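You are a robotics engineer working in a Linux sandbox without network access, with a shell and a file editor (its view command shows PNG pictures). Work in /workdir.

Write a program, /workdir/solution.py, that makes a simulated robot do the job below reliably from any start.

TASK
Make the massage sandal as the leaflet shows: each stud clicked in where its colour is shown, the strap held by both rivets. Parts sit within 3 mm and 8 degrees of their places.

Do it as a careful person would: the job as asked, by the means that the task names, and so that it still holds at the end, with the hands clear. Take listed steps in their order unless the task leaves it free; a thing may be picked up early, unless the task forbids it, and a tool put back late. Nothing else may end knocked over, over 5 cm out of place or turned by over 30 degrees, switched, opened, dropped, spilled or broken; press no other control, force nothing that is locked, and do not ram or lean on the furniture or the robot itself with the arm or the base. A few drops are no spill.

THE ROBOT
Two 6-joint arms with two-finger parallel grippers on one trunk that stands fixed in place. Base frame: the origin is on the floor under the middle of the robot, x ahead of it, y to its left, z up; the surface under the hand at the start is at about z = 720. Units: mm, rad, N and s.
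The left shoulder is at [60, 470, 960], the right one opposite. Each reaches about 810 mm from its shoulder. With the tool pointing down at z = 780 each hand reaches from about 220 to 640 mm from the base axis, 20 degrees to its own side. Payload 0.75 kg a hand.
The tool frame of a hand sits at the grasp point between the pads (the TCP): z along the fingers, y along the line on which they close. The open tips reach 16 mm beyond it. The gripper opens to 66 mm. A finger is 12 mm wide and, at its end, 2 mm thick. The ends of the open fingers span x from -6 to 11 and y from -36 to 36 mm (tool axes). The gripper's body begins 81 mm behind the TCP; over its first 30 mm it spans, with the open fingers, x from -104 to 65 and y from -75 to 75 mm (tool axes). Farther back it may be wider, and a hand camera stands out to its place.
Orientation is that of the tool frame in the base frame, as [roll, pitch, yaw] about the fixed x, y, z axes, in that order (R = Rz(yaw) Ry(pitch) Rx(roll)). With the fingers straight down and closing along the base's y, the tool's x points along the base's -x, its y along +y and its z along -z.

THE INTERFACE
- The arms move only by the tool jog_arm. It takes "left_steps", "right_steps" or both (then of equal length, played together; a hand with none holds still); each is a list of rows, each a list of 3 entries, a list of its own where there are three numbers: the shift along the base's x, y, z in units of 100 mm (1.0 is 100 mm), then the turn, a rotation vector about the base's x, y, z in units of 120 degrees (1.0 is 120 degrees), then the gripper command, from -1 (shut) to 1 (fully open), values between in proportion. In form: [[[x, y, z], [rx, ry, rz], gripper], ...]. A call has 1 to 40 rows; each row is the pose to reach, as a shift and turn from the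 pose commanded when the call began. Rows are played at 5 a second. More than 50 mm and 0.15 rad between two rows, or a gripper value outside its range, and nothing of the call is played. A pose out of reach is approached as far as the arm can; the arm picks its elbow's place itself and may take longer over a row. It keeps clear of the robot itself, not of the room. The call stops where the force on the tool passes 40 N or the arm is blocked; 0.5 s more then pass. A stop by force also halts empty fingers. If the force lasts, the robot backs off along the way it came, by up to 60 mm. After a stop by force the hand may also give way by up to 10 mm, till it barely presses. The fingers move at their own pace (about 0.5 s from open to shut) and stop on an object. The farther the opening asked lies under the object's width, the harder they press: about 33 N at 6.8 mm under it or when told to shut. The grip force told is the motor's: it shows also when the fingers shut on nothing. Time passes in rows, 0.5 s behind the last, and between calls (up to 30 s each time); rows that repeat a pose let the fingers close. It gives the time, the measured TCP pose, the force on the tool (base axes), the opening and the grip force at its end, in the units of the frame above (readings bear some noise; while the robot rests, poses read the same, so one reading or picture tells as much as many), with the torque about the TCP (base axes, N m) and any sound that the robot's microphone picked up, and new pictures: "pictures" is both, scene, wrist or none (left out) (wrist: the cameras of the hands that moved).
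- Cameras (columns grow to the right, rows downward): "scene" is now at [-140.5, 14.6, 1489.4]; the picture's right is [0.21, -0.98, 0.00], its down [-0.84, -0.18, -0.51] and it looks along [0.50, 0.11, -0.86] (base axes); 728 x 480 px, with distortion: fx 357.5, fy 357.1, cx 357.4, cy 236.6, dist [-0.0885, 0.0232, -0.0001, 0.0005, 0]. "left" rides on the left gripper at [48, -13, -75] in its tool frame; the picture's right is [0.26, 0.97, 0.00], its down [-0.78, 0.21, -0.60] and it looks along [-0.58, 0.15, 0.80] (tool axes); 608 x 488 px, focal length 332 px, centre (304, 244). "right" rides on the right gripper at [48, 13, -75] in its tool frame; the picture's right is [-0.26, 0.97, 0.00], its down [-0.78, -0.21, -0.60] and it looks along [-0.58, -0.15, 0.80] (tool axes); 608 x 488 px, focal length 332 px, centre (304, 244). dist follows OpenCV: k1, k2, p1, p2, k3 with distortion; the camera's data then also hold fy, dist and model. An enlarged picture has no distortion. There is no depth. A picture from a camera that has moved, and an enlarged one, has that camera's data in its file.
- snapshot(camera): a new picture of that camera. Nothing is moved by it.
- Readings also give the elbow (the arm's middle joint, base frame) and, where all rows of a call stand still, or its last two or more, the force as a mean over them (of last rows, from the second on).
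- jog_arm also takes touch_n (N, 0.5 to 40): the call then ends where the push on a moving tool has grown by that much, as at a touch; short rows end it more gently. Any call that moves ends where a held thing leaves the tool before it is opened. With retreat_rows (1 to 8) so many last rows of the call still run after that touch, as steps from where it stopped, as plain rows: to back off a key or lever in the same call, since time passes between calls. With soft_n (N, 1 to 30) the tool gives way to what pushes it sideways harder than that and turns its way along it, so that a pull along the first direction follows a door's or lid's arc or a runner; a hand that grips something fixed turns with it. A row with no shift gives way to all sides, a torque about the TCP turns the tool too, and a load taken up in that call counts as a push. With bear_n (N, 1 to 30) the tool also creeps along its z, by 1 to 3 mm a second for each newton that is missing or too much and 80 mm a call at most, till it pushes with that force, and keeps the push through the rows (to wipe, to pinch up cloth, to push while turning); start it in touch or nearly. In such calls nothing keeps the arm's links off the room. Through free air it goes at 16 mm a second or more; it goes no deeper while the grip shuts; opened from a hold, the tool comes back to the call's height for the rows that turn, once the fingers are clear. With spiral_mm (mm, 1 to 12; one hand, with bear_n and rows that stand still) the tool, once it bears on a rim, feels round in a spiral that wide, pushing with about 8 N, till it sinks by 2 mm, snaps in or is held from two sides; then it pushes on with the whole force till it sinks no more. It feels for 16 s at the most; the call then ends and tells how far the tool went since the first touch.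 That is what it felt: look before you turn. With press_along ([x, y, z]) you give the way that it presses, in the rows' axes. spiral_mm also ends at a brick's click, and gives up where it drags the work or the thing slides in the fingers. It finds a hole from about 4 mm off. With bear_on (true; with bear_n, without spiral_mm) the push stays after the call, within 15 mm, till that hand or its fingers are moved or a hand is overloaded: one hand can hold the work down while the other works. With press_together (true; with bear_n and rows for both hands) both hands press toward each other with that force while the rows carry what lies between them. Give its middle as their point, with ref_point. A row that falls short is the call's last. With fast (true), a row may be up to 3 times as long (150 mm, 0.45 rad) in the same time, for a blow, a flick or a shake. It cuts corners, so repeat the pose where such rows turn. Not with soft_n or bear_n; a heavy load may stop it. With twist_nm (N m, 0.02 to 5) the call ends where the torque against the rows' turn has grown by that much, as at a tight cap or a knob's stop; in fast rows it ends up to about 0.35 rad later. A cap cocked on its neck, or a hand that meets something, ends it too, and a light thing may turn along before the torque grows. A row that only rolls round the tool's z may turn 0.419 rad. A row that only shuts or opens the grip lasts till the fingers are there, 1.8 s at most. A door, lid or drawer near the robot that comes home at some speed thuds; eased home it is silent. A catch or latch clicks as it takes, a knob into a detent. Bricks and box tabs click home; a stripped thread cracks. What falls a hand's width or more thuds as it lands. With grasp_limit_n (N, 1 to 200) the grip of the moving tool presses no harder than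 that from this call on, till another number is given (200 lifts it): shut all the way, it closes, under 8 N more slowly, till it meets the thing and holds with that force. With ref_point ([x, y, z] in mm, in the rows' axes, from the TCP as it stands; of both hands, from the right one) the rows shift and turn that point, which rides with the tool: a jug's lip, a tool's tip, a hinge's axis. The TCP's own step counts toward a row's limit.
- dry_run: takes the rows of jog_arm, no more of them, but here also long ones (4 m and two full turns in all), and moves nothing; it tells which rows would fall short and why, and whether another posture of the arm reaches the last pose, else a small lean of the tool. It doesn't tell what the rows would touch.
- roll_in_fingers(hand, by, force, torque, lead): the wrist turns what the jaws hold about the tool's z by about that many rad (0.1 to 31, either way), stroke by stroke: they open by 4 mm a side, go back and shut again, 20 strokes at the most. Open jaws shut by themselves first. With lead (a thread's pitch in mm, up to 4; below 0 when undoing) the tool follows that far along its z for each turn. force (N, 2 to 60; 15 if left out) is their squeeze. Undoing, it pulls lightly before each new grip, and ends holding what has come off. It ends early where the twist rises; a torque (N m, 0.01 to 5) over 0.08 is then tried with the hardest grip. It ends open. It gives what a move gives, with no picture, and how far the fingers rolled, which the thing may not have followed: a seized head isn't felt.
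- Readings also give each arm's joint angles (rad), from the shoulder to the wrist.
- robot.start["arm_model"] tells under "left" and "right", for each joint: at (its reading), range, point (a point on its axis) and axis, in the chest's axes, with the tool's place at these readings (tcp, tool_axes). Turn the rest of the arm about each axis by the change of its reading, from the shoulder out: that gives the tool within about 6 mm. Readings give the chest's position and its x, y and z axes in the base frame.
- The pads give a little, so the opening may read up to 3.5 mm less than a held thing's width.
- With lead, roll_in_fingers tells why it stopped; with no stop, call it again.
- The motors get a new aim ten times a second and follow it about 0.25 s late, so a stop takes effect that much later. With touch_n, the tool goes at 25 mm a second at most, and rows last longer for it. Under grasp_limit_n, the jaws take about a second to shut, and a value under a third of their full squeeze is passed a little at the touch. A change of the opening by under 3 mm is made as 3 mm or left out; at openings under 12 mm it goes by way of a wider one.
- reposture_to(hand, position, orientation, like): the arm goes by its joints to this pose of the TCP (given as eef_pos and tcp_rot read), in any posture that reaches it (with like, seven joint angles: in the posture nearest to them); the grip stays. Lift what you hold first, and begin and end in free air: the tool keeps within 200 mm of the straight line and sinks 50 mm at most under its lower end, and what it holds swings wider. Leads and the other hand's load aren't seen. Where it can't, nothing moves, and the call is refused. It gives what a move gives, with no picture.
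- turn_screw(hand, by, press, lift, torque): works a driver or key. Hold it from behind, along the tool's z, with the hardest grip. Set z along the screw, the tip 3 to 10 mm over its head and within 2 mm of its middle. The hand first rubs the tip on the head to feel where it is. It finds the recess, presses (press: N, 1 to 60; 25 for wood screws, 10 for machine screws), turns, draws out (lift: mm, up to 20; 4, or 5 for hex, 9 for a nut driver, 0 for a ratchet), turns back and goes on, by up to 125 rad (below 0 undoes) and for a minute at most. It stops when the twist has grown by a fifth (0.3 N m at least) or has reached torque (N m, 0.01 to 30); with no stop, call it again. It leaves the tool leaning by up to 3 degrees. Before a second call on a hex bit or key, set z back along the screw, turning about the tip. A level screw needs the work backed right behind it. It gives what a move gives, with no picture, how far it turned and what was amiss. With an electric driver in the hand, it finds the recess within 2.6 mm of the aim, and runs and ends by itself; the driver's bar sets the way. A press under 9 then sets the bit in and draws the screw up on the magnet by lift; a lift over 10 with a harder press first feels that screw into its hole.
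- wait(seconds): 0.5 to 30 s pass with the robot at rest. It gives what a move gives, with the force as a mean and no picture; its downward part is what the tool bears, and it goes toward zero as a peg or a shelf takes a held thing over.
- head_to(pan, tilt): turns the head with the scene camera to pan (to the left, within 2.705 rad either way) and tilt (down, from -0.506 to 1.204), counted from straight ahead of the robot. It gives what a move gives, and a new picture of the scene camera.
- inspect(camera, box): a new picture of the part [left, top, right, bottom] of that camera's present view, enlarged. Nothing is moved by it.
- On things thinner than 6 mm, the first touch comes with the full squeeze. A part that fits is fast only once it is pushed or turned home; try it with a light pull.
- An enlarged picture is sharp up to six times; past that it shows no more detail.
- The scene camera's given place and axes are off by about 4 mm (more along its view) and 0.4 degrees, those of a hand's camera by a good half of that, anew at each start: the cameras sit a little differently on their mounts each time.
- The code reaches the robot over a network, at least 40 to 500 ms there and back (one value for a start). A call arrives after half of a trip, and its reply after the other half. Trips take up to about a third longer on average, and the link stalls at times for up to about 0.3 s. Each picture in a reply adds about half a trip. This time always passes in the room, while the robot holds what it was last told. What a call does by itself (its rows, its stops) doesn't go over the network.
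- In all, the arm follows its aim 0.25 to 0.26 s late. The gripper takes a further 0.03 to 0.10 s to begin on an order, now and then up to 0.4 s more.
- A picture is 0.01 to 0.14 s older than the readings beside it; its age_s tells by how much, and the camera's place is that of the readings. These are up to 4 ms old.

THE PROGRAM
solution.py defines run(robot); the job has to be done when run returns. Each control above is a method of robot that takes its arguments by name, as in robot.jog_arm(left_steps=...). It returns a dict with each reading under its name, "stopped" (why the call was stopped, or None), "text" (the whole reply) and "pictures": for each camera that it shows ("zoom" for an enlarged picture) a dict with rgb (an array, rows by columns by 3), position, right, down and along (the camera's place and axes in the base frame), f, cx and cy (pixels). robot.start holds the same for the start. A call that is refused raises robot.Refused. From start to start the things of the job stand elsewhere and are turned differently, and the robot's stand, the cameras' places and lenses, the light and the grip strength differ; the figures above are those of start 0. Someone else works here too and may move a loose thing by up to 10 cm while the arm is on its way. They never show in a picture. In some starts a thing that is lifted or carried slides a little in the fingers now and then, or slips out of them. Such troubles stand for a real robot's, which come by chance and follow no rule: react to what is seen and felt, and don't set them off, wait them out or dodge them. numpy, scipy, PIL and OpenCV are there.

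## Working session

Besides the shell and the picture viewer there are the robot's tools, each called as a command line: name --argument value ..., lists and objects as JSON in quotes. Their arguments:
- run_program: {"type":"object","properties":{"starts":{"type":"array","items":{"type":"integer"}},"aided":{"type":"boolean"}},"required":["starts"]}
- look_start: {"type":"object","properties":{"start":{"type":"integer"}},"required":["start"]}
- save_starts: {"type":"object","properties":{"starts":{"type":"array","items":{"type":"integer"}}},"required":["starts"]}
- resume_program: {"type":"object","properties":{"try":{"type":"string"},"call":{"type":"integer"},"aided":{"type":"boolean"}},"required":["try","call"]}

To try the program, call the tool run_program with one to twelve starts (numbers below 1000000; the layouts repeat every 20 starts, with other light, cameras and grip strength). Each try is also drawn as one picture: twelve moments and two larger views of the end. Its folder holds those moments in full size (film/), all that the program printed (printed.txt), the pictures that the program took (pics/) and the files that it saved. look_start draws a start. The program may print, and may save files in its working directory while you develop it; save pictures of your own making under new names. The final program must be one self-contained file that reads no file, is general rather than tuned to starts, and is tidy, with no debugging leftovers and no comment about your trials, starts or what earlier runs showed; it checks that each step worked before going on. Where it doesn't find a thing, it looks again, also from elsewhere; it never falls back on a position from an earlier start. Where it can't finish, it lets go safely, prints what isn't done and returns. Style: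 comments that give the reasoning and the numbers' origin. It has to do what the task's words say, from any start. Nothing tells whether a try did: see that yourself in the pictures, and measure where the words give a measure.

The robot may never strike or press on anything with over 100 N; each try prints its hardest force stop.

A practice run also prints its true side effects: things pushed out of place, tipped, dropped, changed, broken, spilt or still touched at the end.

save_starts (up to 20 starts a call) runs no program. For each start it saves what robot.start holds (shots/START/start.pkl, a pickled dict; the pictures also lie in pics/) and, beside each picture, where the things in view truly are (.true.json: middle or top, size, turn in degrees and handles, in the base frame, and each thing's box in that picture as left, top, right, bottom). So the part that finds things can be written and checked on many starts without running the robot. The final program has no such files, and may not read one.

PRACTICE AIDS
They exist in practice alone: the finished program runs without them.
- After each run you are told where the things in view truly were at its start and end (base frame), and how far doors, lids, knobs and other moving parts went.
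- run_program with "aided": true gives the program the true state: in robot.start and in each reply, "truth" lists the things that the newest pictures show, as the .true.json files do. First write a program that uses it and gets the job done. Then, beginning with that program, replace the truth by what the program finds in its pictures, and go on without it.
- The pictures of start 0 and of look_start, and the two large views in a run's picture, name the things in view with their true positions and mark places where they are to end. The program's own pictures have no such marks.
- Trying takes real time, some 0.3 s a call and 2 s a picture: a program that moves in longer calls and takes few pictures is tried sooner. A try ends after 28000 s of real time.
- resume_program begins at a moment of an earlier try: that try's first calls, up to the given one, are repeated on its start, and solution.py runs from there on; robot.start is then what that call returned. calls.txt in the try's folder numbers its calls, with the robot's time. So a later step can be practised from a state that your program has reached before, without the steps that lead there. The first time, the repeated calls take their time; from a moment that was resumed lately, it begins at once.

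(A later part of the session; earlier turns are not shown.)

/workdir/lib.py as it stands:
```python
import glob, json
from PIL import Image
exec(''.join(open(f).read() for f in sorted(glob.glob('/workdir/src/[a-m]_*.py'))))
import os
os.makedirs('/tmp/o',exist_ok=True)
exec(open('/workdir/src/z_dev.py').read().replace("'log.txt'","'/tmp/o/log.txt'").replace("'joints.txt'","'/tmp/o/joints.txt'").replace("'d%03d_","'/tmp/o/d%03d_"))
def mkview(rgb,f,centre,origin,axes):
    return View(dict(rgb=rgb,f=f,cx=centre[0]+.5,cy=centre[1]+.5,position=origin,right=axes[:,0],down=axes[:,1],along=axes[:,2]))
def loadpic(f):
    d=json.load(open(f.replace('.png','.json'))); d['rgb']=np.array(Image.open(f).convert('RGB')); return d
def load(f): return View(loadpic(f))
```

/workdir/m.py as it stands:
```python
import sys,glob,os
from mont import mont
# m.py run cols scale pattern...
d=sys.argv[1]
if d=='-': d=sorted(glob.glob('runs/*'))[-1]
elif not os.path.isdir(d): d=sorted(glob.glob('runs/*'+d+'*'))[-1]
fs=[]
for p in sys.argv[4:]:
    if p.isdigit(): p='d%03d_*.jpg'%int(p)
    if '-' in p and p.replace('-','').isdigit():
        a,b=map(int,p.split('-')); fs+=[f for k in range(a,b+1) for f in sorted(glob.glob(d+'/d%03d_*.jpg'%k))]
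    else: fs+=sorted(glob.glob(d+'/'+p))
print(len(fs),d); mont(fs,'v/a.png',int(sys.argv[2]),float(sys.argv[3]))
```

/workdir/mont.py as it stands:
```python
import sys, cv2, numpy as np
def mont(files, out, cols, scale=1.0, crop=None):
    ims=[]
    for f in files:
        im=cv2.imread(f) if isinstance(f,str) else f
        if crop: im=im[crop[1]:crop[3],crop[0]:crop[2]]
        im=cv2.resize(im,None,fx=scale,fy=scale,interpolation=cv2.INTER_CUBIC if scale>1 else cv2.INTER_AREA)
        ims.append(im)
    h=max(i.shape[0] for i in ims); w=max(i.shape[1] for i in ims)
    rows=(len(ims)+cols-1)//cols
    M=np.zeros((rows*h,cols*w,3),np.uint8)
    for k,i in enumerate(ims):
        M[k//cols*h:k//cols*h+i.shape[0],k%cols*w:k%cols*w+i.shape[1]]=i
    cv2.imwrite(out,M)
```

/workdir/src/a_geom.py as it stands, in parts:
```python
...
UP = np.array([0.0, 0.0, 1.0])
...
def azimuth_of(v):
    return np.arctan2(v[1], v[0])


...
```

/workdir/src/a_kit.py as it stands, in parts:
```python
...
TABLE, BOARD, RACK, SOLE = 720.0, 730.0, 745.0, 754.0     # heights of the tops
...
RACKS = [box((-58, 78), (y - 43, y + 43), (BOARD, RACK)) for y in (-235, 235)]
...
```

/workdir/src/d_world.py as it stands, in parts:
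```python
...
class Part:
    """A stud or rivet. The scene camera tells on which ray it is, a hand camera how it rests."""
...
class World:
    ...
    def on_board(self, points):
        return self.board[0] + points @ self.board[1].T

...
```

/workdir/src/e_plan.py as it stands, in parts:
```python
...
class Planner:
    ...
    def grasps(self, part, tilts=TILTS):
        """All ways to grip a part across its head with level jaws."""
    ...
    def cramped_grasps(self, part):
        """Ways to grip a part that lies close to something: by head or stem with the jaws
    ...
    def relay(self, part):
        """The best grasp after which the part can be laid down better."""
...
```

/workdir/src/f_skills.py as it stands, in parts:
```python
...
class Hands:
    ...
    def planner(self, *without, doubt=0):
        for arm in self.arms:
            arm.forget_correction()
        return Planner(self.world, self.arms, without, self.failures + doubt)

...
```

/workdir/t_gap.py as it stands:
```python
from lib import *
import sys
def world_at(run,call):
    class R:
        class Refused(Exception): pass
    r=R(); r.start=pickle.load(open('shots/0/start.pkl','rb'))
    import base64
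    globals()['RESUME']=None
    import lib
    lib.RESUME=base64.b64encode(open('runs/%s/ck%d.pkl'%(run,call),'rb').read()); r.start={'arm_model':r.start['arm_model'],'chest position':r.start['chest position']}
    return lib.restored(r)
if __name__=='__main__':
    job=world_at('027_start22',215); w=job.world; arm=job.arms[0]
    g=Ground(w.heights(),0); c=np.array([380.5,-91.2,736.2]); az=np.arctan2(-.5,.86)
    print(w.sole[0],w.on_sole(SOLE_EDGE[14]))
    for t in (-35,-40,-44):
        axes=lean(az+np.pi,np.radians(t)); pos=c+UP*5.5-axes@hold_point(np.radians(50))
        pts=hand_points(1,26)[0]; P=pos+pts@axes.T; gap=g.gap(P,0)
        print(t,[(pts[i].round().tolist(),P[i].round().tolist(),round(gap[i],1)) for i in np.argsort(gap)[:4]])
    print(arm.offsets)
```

```bash
cd /workdir && awk '/^--- step at call 540/,/^--- step at call 620/' runs/032_start24/log.txt | grep -vE "tile|ease|miss \[" | cut -c1-200
```

```text
--- step at call 540 t 972.5 cpu 66.62
board 11 [412.0, 52.1, 0.0] -0.1
sole 16 22 [399.7, -74.2, 754.0] [-0.0, -0.1, -4.7] ([396.0, -74.0, 742.0], -5.0, 0)
   strap fits [(0.52, 51), (0.53, 51), (0.35, -138), (0.52, 51)]
    d211 strap 0.53
strap [361.3, 82.6, 763.5] [-2.7, 3.0, 51.0] ([362.0, 80.0, 763.0], 51.0, 0)
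parts [('bl', 462, 97, 739), ('ye', 505, 231, 738), ('br', 371, -158, 749), ('br', 394, -258, 736)] filled {0, 2, 3, 4, 5, 6, 7, 8}
sole cost [1.8]
    arrived left [1.61, -1.81, 0.86] [-0.4, -0.32, -0.48]
    kinds [('blue', 0.43)] blue
    d215 examine blue 0.43
examine blue 0.43 [464.4, 93.1, 736.5] [0.03, -1.0, -0.0] 730.0 seen-off [0.7, 6.5, -4.7] ([462.0, 94.0, 736.0], 4.0, 90)
options [('bl', 5.8), ('ye', 25.3)]
PICK left blue [464.4, 93.1, 736.5] [0.03, -1.0, -0.0] tool [0.02, -0.77, -0.64] angle -40.0 width 13.0 26.0
    arrived left [-1.35, 0.87, 0.45] [-0.02, -0.13, 0.13]
    d216 part
    part [-4.2, -0.6, -2.4] [0.03, -1.0, -0.0] [70.0, 0.0] [66.0, 0.0]
    d217 part
    part [-0.03, -0.2, 0.73] [0.02, -1.0, 0.01] [74.0, 0.0] [74.0, 0.0]
    d218 part
    part [-0.5, 0.3, 0.66] [0.03, -1.0, -0.01] [71.0, 0.0] [70.0, 0.0]
    TOUCH blue -0.22 -1.19 [-3.9, 2.3, 5.4]
    d219 part
    part [-0.2, -0.36, -0.32] [0.03, -1.0, -0.01] [71.0, 0.0] [71.0, 0.0]
    TOUCH blue -0.2 -1.53 [-2.0, 1.0, 5.8]
  [shut] 1020.0 [465.2, 108.7, 747.4] F [-1.4, 0.1, 5.6] w 11.4  
    depth free-kept -0.61 moved 1.03 0.07
    d220 held
    held [-1.1, 0.3, 19.0] -35.65 -0.0 [39.0, 0.0] [37.0, 0.0] 1
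USE blue -35.65 inf None None
USE blue -35.65 inf None None
USE blue -35.65 inf None None
LAY blue 11.63 [461.7, 112.2, 747.8] [-0.0, -1.0, -0.08] [0.0, -0.77, -0.64]
    arrived left [2.62, -0.54, 1.82] [0.1, -0.02, 0.1]
  [laid -1.8] 1030.2 [462.2, 110.3, 746.0] F [-2.8, 1.4, 5.2] w 11.4  
--- step at call 572 t 1033.4 cpu 70.79
board 11 [412.0, 52.1, 0.0] -0.1
sole 16 22 [399.7, -74.2, 754.0] [-0.0, -0.1, -4.7] ([396.0, -74.0, 742.0], -5.0, 0)
   strap fits [(0.55, 51), (0.55, 51), (0.34, -137), (0.57, 51)]
    d221 strap 0.57
strap [361.3, 82.5, 763.5] [-2.8, 3.2, 51.1] ([362.0, 80.0, 763.0], 51.0, 0)
parts [('bl', 464, 100, 739), ('ye', 505, 231, 738), ('br', 371, -158, 749), ('br', 394, -258, 736)] filled {0, 2, 3, 4, 5, 6, 7, 8}
sole cost [1.8]
    arrived left [1.46, 0.17, 1.9] [-0.24, -0.28, -0.28]
    kinds [('blue', 0.44)] blue
    d225 examine blue 0.44
examine blue 0.44 [466.7, 95.4, 736.5] [-0.02, -1.0, -0.0] 730.0 seen-off [1.1, 6.7, -4.3] ([465.0, 97.0, 736.0], 2.0, 90)
options [('bl', 5.9), ('ye', 25.3)]
PICK left blue [466.7, 95.4, 736.5] [-0.02, -1.0, -0.0] tool [-0.01, -0.77, -0.64] angle -40.0 width 13.0 26.0
    arrived left [-2.72, -1.07, -2.3] [-0.02, -0.17, 0.07]
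    d226 part
    part [-4.1, -0.3, -2.3] [-0.02, -1.0, 0.02] [71.0, 0.0] [70.0, 0.0]
    d227 part
    part [0.05, 0.0, 0.65] [-0.03, -1.0, 0.01] [75.0, 0.0] [75.0, 0.0]
    d228 part
    part [-0.15, 0.29, 0.39] [-0.02, -1.0, -0.01] [72.0, 0.0] [72.0, 0.0]
    TOUCH blue -0.22 -1.66 [-3.8, 1.8, 4.5]
    d229 part
    part [-0.51, -0.24, 0.11] [-0.02, -1.0, -0.01] [72.0, 0.0] [72.0, 0.0]
    TOUCH blue -0.2 -1.52 [-2.3, 1.9, 4.9]
  [shut] 1081.1 [466.0, 110.7, 747.3] F [-0.3, 0.9, 4.6] w 11.4  
    depth free-kept -0.14 moved 0.31 0.01
    d230 held
    held [-1.3, 0.2, 18.6] -38.39 0.0 [37.0, 0.0] [37.0, 0.0] 1
USE blue -38.39 inf None None
USE blue -38.39 inf None None
USE blue -38.39 10.14 9 2.62
    arrived left [1.57, 0.49, 2.86] [0.04, -0.21, -0.18]
    spots 12 [np.int64(7), np.int64(8), np.int64(12), np.int64(15), np.int64(14), np.int64(10), np.int64(9)]
    d231 sole
    sole [-0.4, -3.6, 2.0] [1.56, -1.23, -1.89] 206 168.0
    depth free-kept -0.18 moved 1.07 0.05
    d232 held
    held [-0.8, 0.3, 19.0] -35.56 -0.0 [40.0, 0.0] [40.0, 0.0] 1
    d233 sole
    sole [-0.35, 0.51, 0.12] [0.06, 0.07, -0.18] 33 12.0
FAILED the sole does not look as it should
--- step at call 607 t 1100.2 cpu 74.7
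board 11 [412.0, 52.1, 0.0] -0.1
sole 16 23 [399.7, -74.2, 754.0] [-0.0, -0.1, -4.7] ([396.0, -74.0, 742.0], -5.0, 0)
   strap fits [(0.56, 51), (0.56, 51), (0.41, -137), (0.55, 51)]
    d234 strap 0.56
strap [361.3, 82.5, 763.5] [-2.8, 3.0, 51.0] ([362.0, 80.0, 763.0], 51.0, 0)
parts [('ye', 505, 231, 738), ('br', 371, -158, 749), ('br', 394, -258, 736)] filled {0, 2, 3, 4, 5, 6, 7, 8}
USE blue -35.56 inf None None
USE blue -35.56 inf None None
USE blue -35.56 inf None None
LAY blue 14.97 [461.7, 87.0, 748.0] [-0.0, -1.0, -0.08] [0.0, -0.77, -0.64]
    arrived left [0.09, 0.62, -0.32] [-0.14, 0.28, 0.03]
  [laid -1.3] 1128.8 [463.5, 85.1, 746.7] F [-4.0, 1.7, 5.0] w 11.4  
--- step at call 620 t 1132.2 cpu 76.95
```

```bash
cd /workdir && python3 m.py 032_start24 3 0.7 229 230 231 232 233 235
```

```text
6 runs/032_start24
```

View /workdir/v/a.png

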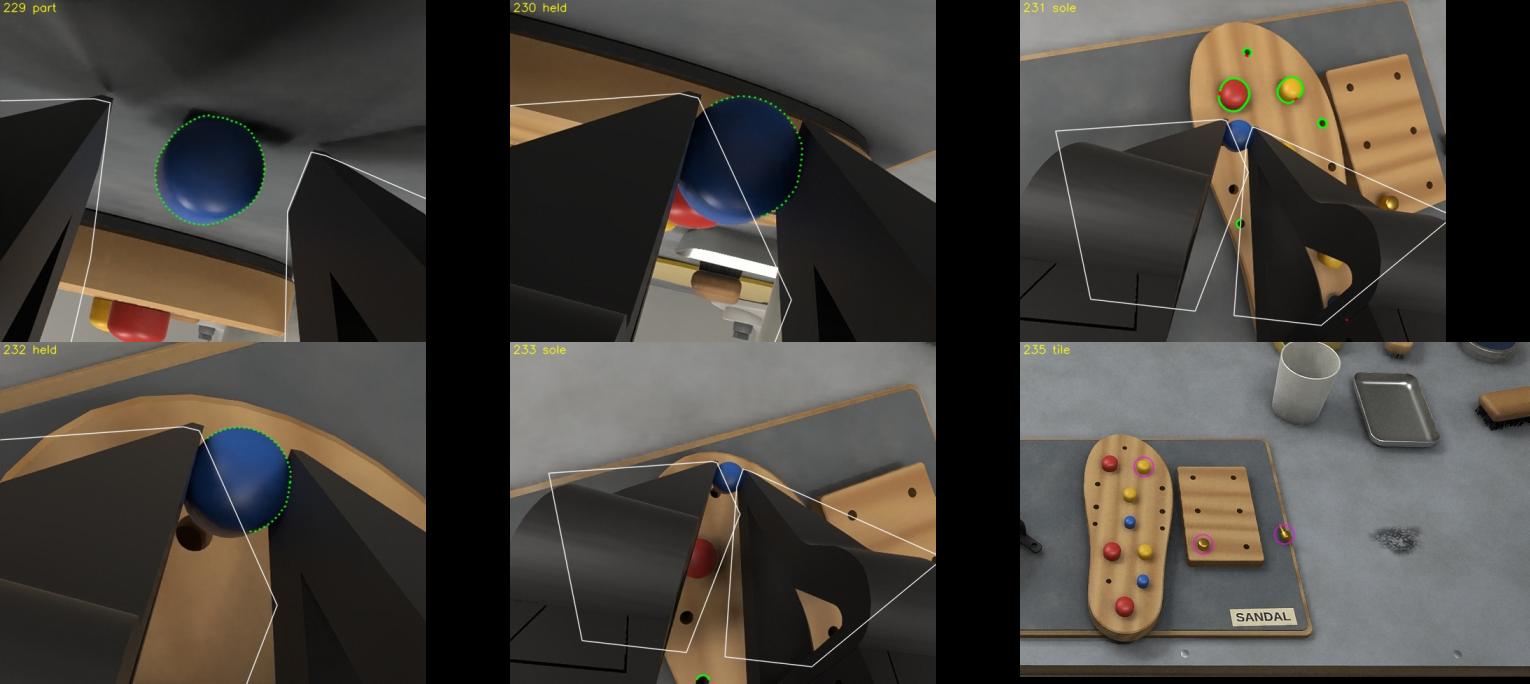

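```bash
cd /workdir && grep -l "slipped" runs/*/log.txt | while read f; do echo $f $(awk '/^PICK/{n++; l=$0} /FAILED it slipped/{print n, substr(l,1,22)}' $f); done; echo; for f in runs/02[6-9]*/log.txt runs/032*/log.txt; do echo -n "${f:5:11}:$(grep -c ^PICK $f) "; done; echo; ls runs/032_start21 | grep strap | tail -4;  grep -B1 "examine yellow 0.33" runs/032_start20/log.txt | cut -c1-150; python3 m.py 032_start21 3 0.7 $(ls runs/032_start21 | grep strap | tail -3 | cut -c2-4)
```

```text
runs/027_start26/log.txt 7 PICK STRAP right 0.25
runs/028_start22/log.txt 3 PICK STRAP right 2.47
runs/029_start22/log.txt 6 PICK right brass [360.
runs/032_start21/log.txt 2 PICK STRAP left 3.28 [

026_start1/:2 026_start22:2 026_start23:2 026_start25:3 026_start26:2 027_start1/:12 027_start22:8 027_start25:14 027_start26:10 027_start27:13 028_start22:12 028_start23:7 028_start25:7 028_start27:4 029_start22:8 029_start23:7 029_start25:6 029_start27:13 032_start20:12 032_start21:2 032_start24:21 032_start26:21 
d068_strap.jpg
d069_strap.jpg
d070_strap.jpg
d071_strap.jpg
    kinds [('yellow', 0.33), ('brass', 1.32)] yellow
    d14 examine yellow 0.33
examine yellow 0.33 [401.0, 354.9, 738.0] [0.56, 0.83, 0.0] 730.0 seen-off [-5.0, 3.0, -0.7] ([391.0, 359.0, 738.0], -119.0, 90)
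3 runs/032_start21
```

View /workdir/v/a.png

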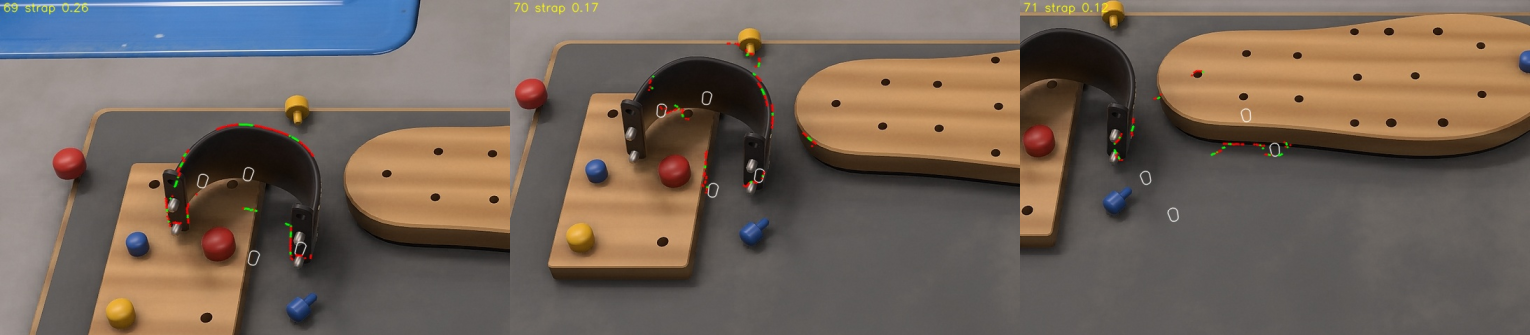

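```bash
cd /workdir && for f in runs/027_start26 runs/028_start22 runs/032_start21; do echo == $f; grep -B12 -A8 "FAILED it slipped" $f/log.txt | grep -vE "^    d[0-9]|^board|^sole|fits" | cut -c1-260; done; grep -h "    load" runs/02[789]*/log.txt runs/032*/log.txt | cut -c1-80 | paste - - -
```

```text
== runs/027_start26
    arrived right [-6.7, -4.6, -15.2] [-0.94, 2.58, -0.61]
    strap 17.2 [-12.2, 4.5, 18.7] [-3.1, -0.8, -4.0]
      miss [-2.59, -1.22, -2.83] [8.2, 6.7, -1.5]
    strap 17.4 [-0.82, -0.29, -0.05] [0.07, 0.39, 0.09]
      miss [0.7, -0.3, -6.8] [0.7, 1.4, 2.1]
      miss [0.2, -0.51, -0.71] [1.8, 1.6, 2.2]
    strap 14.91 [0.66, -0.71, -0.9] [3.7, -0.9, -0.6]
  [shut] 644.2 [451.7, -135.1, 796.3] F [1.0, 0.9, 10.1] w 50.3  
    STOPPED stopped in row 4 (right hand): the held thing left the tool; the commanded pose is now the measured one
FAILED it slipped out of the right hand
--- step at call 503 t 649.2 cpu 51.89
    sits [[-3.6, 0.9, 6.1], [-3.7, 1.1, 5.8], [-3.2, 1.3, 5.9], [-3.3, 1.5, 5.6]] ([423.0, -154.0, 780.0], 39.0, 0)
strap [441.2, -151.3, 763.1] [-0.3, 0.4, 39.2] ([423.0, -154.0, 780.0], 39.0, 0)
== runs/028_start22
    strap 22.29 [6.5, 7.4, 4.6] [2.77, -1.33, -1.87]
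      miss [0.39, 0.23, 0.25] [1.1, -0.1, 1.4]
    strap 21.97 [-0.63, 0.56, 0.84] [-2.85, 0.12, 0.33]
      miss [0.51, -1.0, -1.16] [-4.1, -8.8, 0.5]
    strap 23.34 [-1.12, -1.1, -0.94] [3.0, 0.2, -0.2]
  [shut] 226.9 [348.2, 98.5, 797.5] F [-1.8, -2.8, 1.8] w 50.5  
    strap 25.27 [-0.96, 1.17, 0.26] [0.04, -0.55, 0.2]
    load [1.51, -0.48, 1.57] [2.58, -0.38, -0.01]
    STOPPED stopped in row 13 (right hand): the held thing left the tool; the commanded pose is now the measured one
FAILED it slipped out of the right hand
--- step at call 129 t 236.4 cpu 16.39
strap [391.3, 31.1, 763.3] [8.3, -7.0, -106.1] ([393.0, 30.0, 774.0], -108.0, 18)
== runs/032_start21
      miss [1.06, -0.71, 1.84] [3.1, -4.8, -3.1]
    strap 31.18 [1.2, -0.05, 0.04] [-0.32, 0.17, 0.24]
      miss [0.63, -0.79, -0.53] [-3.2, 2.5, -0.2]
    strap 32.42 [0.28, 0.21, 0.09] [0.06, 0.02, 0.07]
  [shut] 170.5 [344.7, 48.9, 795.6] F [-1.6, 1.3, 5.5] w 50.2  
    strap 33.52 [-2.5, -1.4, -6.4] [-3.2, -1.8, 1.1]
    load [-3.8, 1.5, 8.1] [-3.4, -1.8, 1.3]
LAY strap 3.04 [303.0, 480.0, 727.0] [0.18, -0.15, -0.97] [0.0, 0.0, 1.0]
    STOPPED stopped in row 12 (left hand): the held thing left the tool; the commanded pose is now the measured one
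FAILED it slipped out of the left hand
--- step at call 91 t 180.6 cpu 7.67
    load [0.46, -0.43, 0.53] [2.52, 0.23, -0.31]	    load [0.5, -0.8, -0.65] [0.12, -0.32, -0.03]	    load [0.35, -1.22, -0.72] [-0.17, 0.14, 0.43]
    load [0.5, 0.1, 0.14] [0.01, 0.1, -0.26]	    load [0.04, -0.03, 1.01] [-0.03, -0.88, -0.25]	    load [-0.04, -0.45, 0.18] [0.56, -0.86, -0.38]
    load [1.01, 2.04, -1.78] [-0.39, 1.52, -0.16]	    load [-2.24, -0.06, -1.54] [3.5, -0.2, -0.6]	    load [0.74, 1.13, -2.24] [-3.4, 0.8, 0.1]
    load [0.15, 1.34, -1.78] [-3.1, 1.2, -0.0]	    load [0.17, 0.82, -2.45] [-3.1, 0.9, -0.1]	    load [0.71, 0.2, 0.62] [-0.02, 0.64, -0.22]
    load [-0.37, 0.54, -0.47] [-0.09, 0.2, -0.01]	    load [1.01, 1.28, -1.2] [-0.14, 1.35, -0.3]	    load [0.04, 0.93, -1.35] [0.2, 0.82, -0.23]
    load [1.24, 1.3, -0.52] [-3.3, 1.1, 0.3]	    load [-0.82, 0.34, -0.74] [0.26, 0.12, -0.17]	    load [-0.36, 0.46, -2.37] [-0.14, 0.43, 0.02]
    load [-0.7, 0.86, -0.08] [0.26, 1.32, -0.57]	    load [1.33, 0.63, -0.83] [-3.4, 0.4, 0.1]	    load [-0.67, -0.54, -1.28] [-0.12, -0.38, -0.21]
    load [-0.16, -1.05, 0.8] [0.15, 0.57, 0.11]	    load [-0.52, -1.13, -1.0] [-0.26, 0.65, 0.44]	    load [-0.67, 0.46, 1.25] [0.45, 0.88, 0.13]
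    load [-0.34, -0.54, 1.82] [3.4, 0.1, -0.4]	    load [-0.35, 0.71, 1.01] [0.37, 1.05, 0.22]	    load [-0.87, -1.01, 1.48] [3.5, -0.7, -0.9]
    load [-0.99, -0.69, 0.53] [4.0, -0.3, -0.8]	    load [1.52, -1.48, 1.56] [-0.67, -1.69, -0.04]	    load [-0.0, -1.71, -1.98] [0.08, 1.05, -0.3]
    load [0.61, -1.47, -0.72] [0.15, 0.95, 0.09]	    load [-0.64, -1.58, -0.85] [0.33, 1.03, 0.05]	    load [-1.97, -1.2, -1.23] [-0.21, 0.68, 0.02]
    load [0.04, -2.71, -2.66] [-0.1, 1.98, 0.01]	    load [-0.79, -1.34, -1.72] [0.17, 0.67, 0.17]	    load [-0.52, -1.01, -1.36] [-0.05, 0.44, -0.13]
    load [1.75, -1.62, -1.26] [1.04, 1.32, 0.06]	    load [1.22, -0.45, -0.12] [0.63, -0.08, -0.07]	    load [0.0, -2.48, -2.13] [-0.12, 2.08, -0.63]
    load [0.37, -1.21, -1.35] [0.32, 0.63, -0.3]	    load [1.51, -0.48, 1.57] [2.58, -0.38, -0.01]	    load [0.03, -0.2, 0.73] [0.86, -0.23, 0.08]
    load [-1.0, -0.28, 0.11] [0.54, -0.54, -0.27]	    load [-3.0, 0.9, 0.6] [0.85, 1.12, -0.47]	    load [1.67, 1.49, -1.59] [0.09, 0.75, -0.03]
    load [-0.3, 1.3, -3.4] [-3.2, 0.9, 0.2]	    load [0.87, 2.59, -2.82] [-3.6, 2.6, -0.0]	    load [-0.37, 0.67, -2.01] [0.13, 0.46, 0.52]
    load [0.5, 1.12, -0.38] [0.05, 0.75, -0.14]	    load [-0.19, -0.67, 0.6] [0.18, -0.87, -0.03]	    load [-3.8, 1.5, 8.1] [-3.4, -1.8, 1.3]
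    load [0.09, -0.07, 0.51] [0.09, -0.06, 0.25]		
```

```bash
cd /workdir && awk '/^--- step at call 550/,/^--- step at call 796/' runs/032_start26/log.txt | grep -E "^PICK|^LAY|^options|^USE|^examine" | cut -c1-150; cat > t_a.py <<'E'
from t_gap import *
job=world_at('032_start26',598); w=job.world
p=Part('yellow',np.array([450,105,738.]),-UP,BOARD)
print(w.sole[0],np.degrees(azimuth_of(w.sole[1][:,0])))
job=world_at('032_start20',568); w=job.world
p=[p for p in w.parts if p.kind=='yellow'][0]; print(p.centre,p.axis,w.on_board(RACKS[1]).min(0))
E
ls runs/032_start20/ck5*; python3 t_a.py
```

```text
options [('ye', 10.9)]
PICK left yellow [585.8, 134.0, 738.0] [0.72, 0.7, -0.0] tool [0.24, -0.25, -0.94] angle -127.32 width 21.0 31.0
LAY yellow 9.31 [446.0, 107.0, 751.1] [0.87, 0.5, 0.01] [0.0, 0.0, -1.0]
examine yellow 0.36 [447.5, 108.4, 738.0] [0.87, 0.49, 0.0] 730.0 seen-off [-3.8, 8.0, -5.9] ([439.0, 99.0, 738.0], -57.0, 90)
options [('ye', 6.8)]
PICK left yellow [447.5, 108.4, 738.0] [0.87, 0.49, 0.0] tool [0.15, 0.09, -0.98] angle 80.0 width 16 29
LAY yellow 8.79 [437.6, 106.4, 749.7] [0.87, 0.5, 0.0] [0.15, 0.09, -0.98]
examine yellow 0.36 [450.1, 105.4, 738.0] [0.87, 0.5, 0.0] 730.0 seen-off [-3.4, 7.7, -6.3] ([441.0, 96.0, 738.0], -57.0, 90)
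options [('ye', 6.8)]
PICK left yellow [450.1, 105.4, 738.0] [0.87, 0.5, 0.0] tool [0.15, 0.09, -0.98] angle 80.0 width 16 29
LAY yellow 8.83 [437.6, 106.4, 750.4] [0.87, 0.5, 0.01] [0.15, 0.09, -0.98]
examine yellow 0.35 [446.2, 110.6, 738.0] [0.86, 0.51, 0.0] 730.0 seen-off [4.1, 5.3, 0.8] ([438.0, 101.0, 738.0], -57.0, 90)
options [('ye', 6.7)]
PICK left yellow [446.2, 110.6, 738.0] [0.86, 0.51, 0.0] tool [0.15, 0.09, -0.98] angle 80.0 width 16 29
LAY yellow 8.8 [437.3, 106.2, 749.4] [0.87, 0.5, -0.01] [0.15, 0.09, -0.98]
examine yellow 0.37 [445.6, 111.5, 738.0] [0.86, 0.52, 0.0] 730.0 seen-off [4.4, 5.1, 0.8] ([437.0, 102.0, 738.0], -56.0, 90)
options [('ye', 6.7)]
PICK left yellow [445.6, 111.5, 738.0] [0.86, 0.52, 0.0] tool [0.15, 0.09, -0.98] angle 80.0 width 16 29
LAY yellow 8.86 [437.5, 106.3, 750.1] [0.87, 0.5, 0.01] [0.15, 0.09, -0.98]
examine yellow 0.36 [447.4, 109.2, 738.0] [0.86, 0.51, 0.0] 730.0 seen-off [4.1, 5.2, 0.5] ([439.0, 100.0, 738.0], -57.0, 90)
options [('ye', 6.7)]
PICK left yellow [447.4, 109.2, 738.0] [0.86, 0.51, 0.0] tool [0.15, 0.09, -0.98] angle 80.0 width 16 29
LAY yellow 8.79 [437.4, 106.2, 748.7] [0.87, 0.5, -0.0] [0.15, 0.09, -0.98]
examine yellow 0.36 [445.3, 110.3, 738.0] [0.86, 0.51, 0.0] 730.0 seen-off [4.4, 5.0, 0.3] ([437.0, 101.0, 738.0], -57.0, 90)
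options [('ye', 8.0)]
PICK left yellow [445.3, 110.3, 738.0] [0.86, 0.51, 0.0] tool [0.15, 0.09, -0.98] angle -80.0 width 16 29
LAY yellow 11.35 [441.7, 108.7, 751.7] [0.87, 0.5, 0.01] [0.15, 0.09, -0.98]
examine yellow 0.34 [444.0, 109.0, 738.0] [0.86, 0.5, 0.0] 730.0 seen-off [0.5, 7.7, -6.5] ([437.0, 99.0, 738.0], -56.0, 90)
options [('ye', 9.5)]
PICK left yellow [444.0, 109.0, 738.0] [0.86, 0.5, 0.0] tool [0.15, 0.09, -0.98] angle -80.0 width 16 29
LAY yellow 11.95 [365.3, 235.4, 750.1] [0.5, 0.87, 0.0] [0.09, 0.15, -0.98]
examine yellow 0.36 [362.9, 239.3, 738.0] [0.5, 0.87, 0.0] 730.0 seen-off [2.1, 6.2, -3.0] ([358.0, 227.0, 738.0], -26.0, 90)
options [('ye', 5.0)]
PICK left yellow [362.9, 239.3, 738.0] [0.5, 0.87, 0.0] tool [0.38, 0.66, -0.64] angle -40.0 width 16 29
USE yellow -42.91 8.18 6 1.57
runs/032_start20/ck513.pkl
runs/032_start20/ck559.pkl
runs/032_start20/ck567.pkl
runs/032_start20/ck573.pkl
runs/032_start20/ck583.pkl
runs/032_start20/ck590.pkl
[389.21100701 -51.30736068 754.        ] -72.80782195082706Traceback (most recent call last):
  File "/workdir/t_a.py", line 5, in <module>
    job=world_at('032_start20',568); w=job.world
  File "/workdir/t_gap.py", line 10, in world_at
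    lib.RESUME=base64.b64encode(open('runs/%s/ck%d.pkl'%(run,call),'rb').read()); r.start={'arm_model':r.start['arm_model'],'chest position':r.start['chest position']}
                                ~~~~^^^^^^^^^^^^^^^^^^^^^^^^^^^^^^^^^^^^
FileNotFoundError: [Errno 2] No such file or directory: 'runs/032_start20/ck568.pkl'
```

```bash
cd /workdir && cat > t_a.py <<'E'
from t_gap import *
job=world_at('032_start20',567); w=job.world
p=[p for p in w.parts if p.kind=='yellow'][0]; print(p.centre,p.axis,w.on_board(RACKS[1]).min(0))
for dx in (0,-2,-4,-6):
    p.centre[0]+=dx; pl=job.planner(p); G=list(pl.cramped_grasps(p)); print(dx,len(list(pl.grasps(p))),len(G),[(round(g.cost,1),round(g.width,1),g.axes[:,2].round(1)) for g in sorted(G,key=lambda g:g.cost)[:3]],pl.relay(p).cost); p.centre[0]-=dx
E
python3 t_a.py; python3 m.py 032_start20 2 0.9 14 4
```

```text
[403.1803698  353.72757704 738.        ] [0.55589658 0.83125146 0.        ] [407.68948992 285.49520738 729.99999999]
0 0 0 [] inf
-2 0 0 [] inf
-4 0 4 [(np.float64(11.0), np.float64(17.7), array([ 0.6,  0.2, -0.8])), (np.float64(13.8), np.float64(17.7), array([ 0.6,  0.2, -0.8])), (np.float64(14.7), np.float64(17.7), array([ 0.5,  0.2, -0.9]))] 16.877566696588154
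-6 0 9 [(np.float64(7.3), np.float64(17.7), array([ 0.6,  0.2, -0.8])), (np.float64(9.2), np.float64(17.7), array([ 0.6,  0.2, -0.8])), (np.float64(9.9), np.float64(17.7), array([ 0.6,  0.2, -0.8]))] 12.248741056861203
2 runs/032_start20
```

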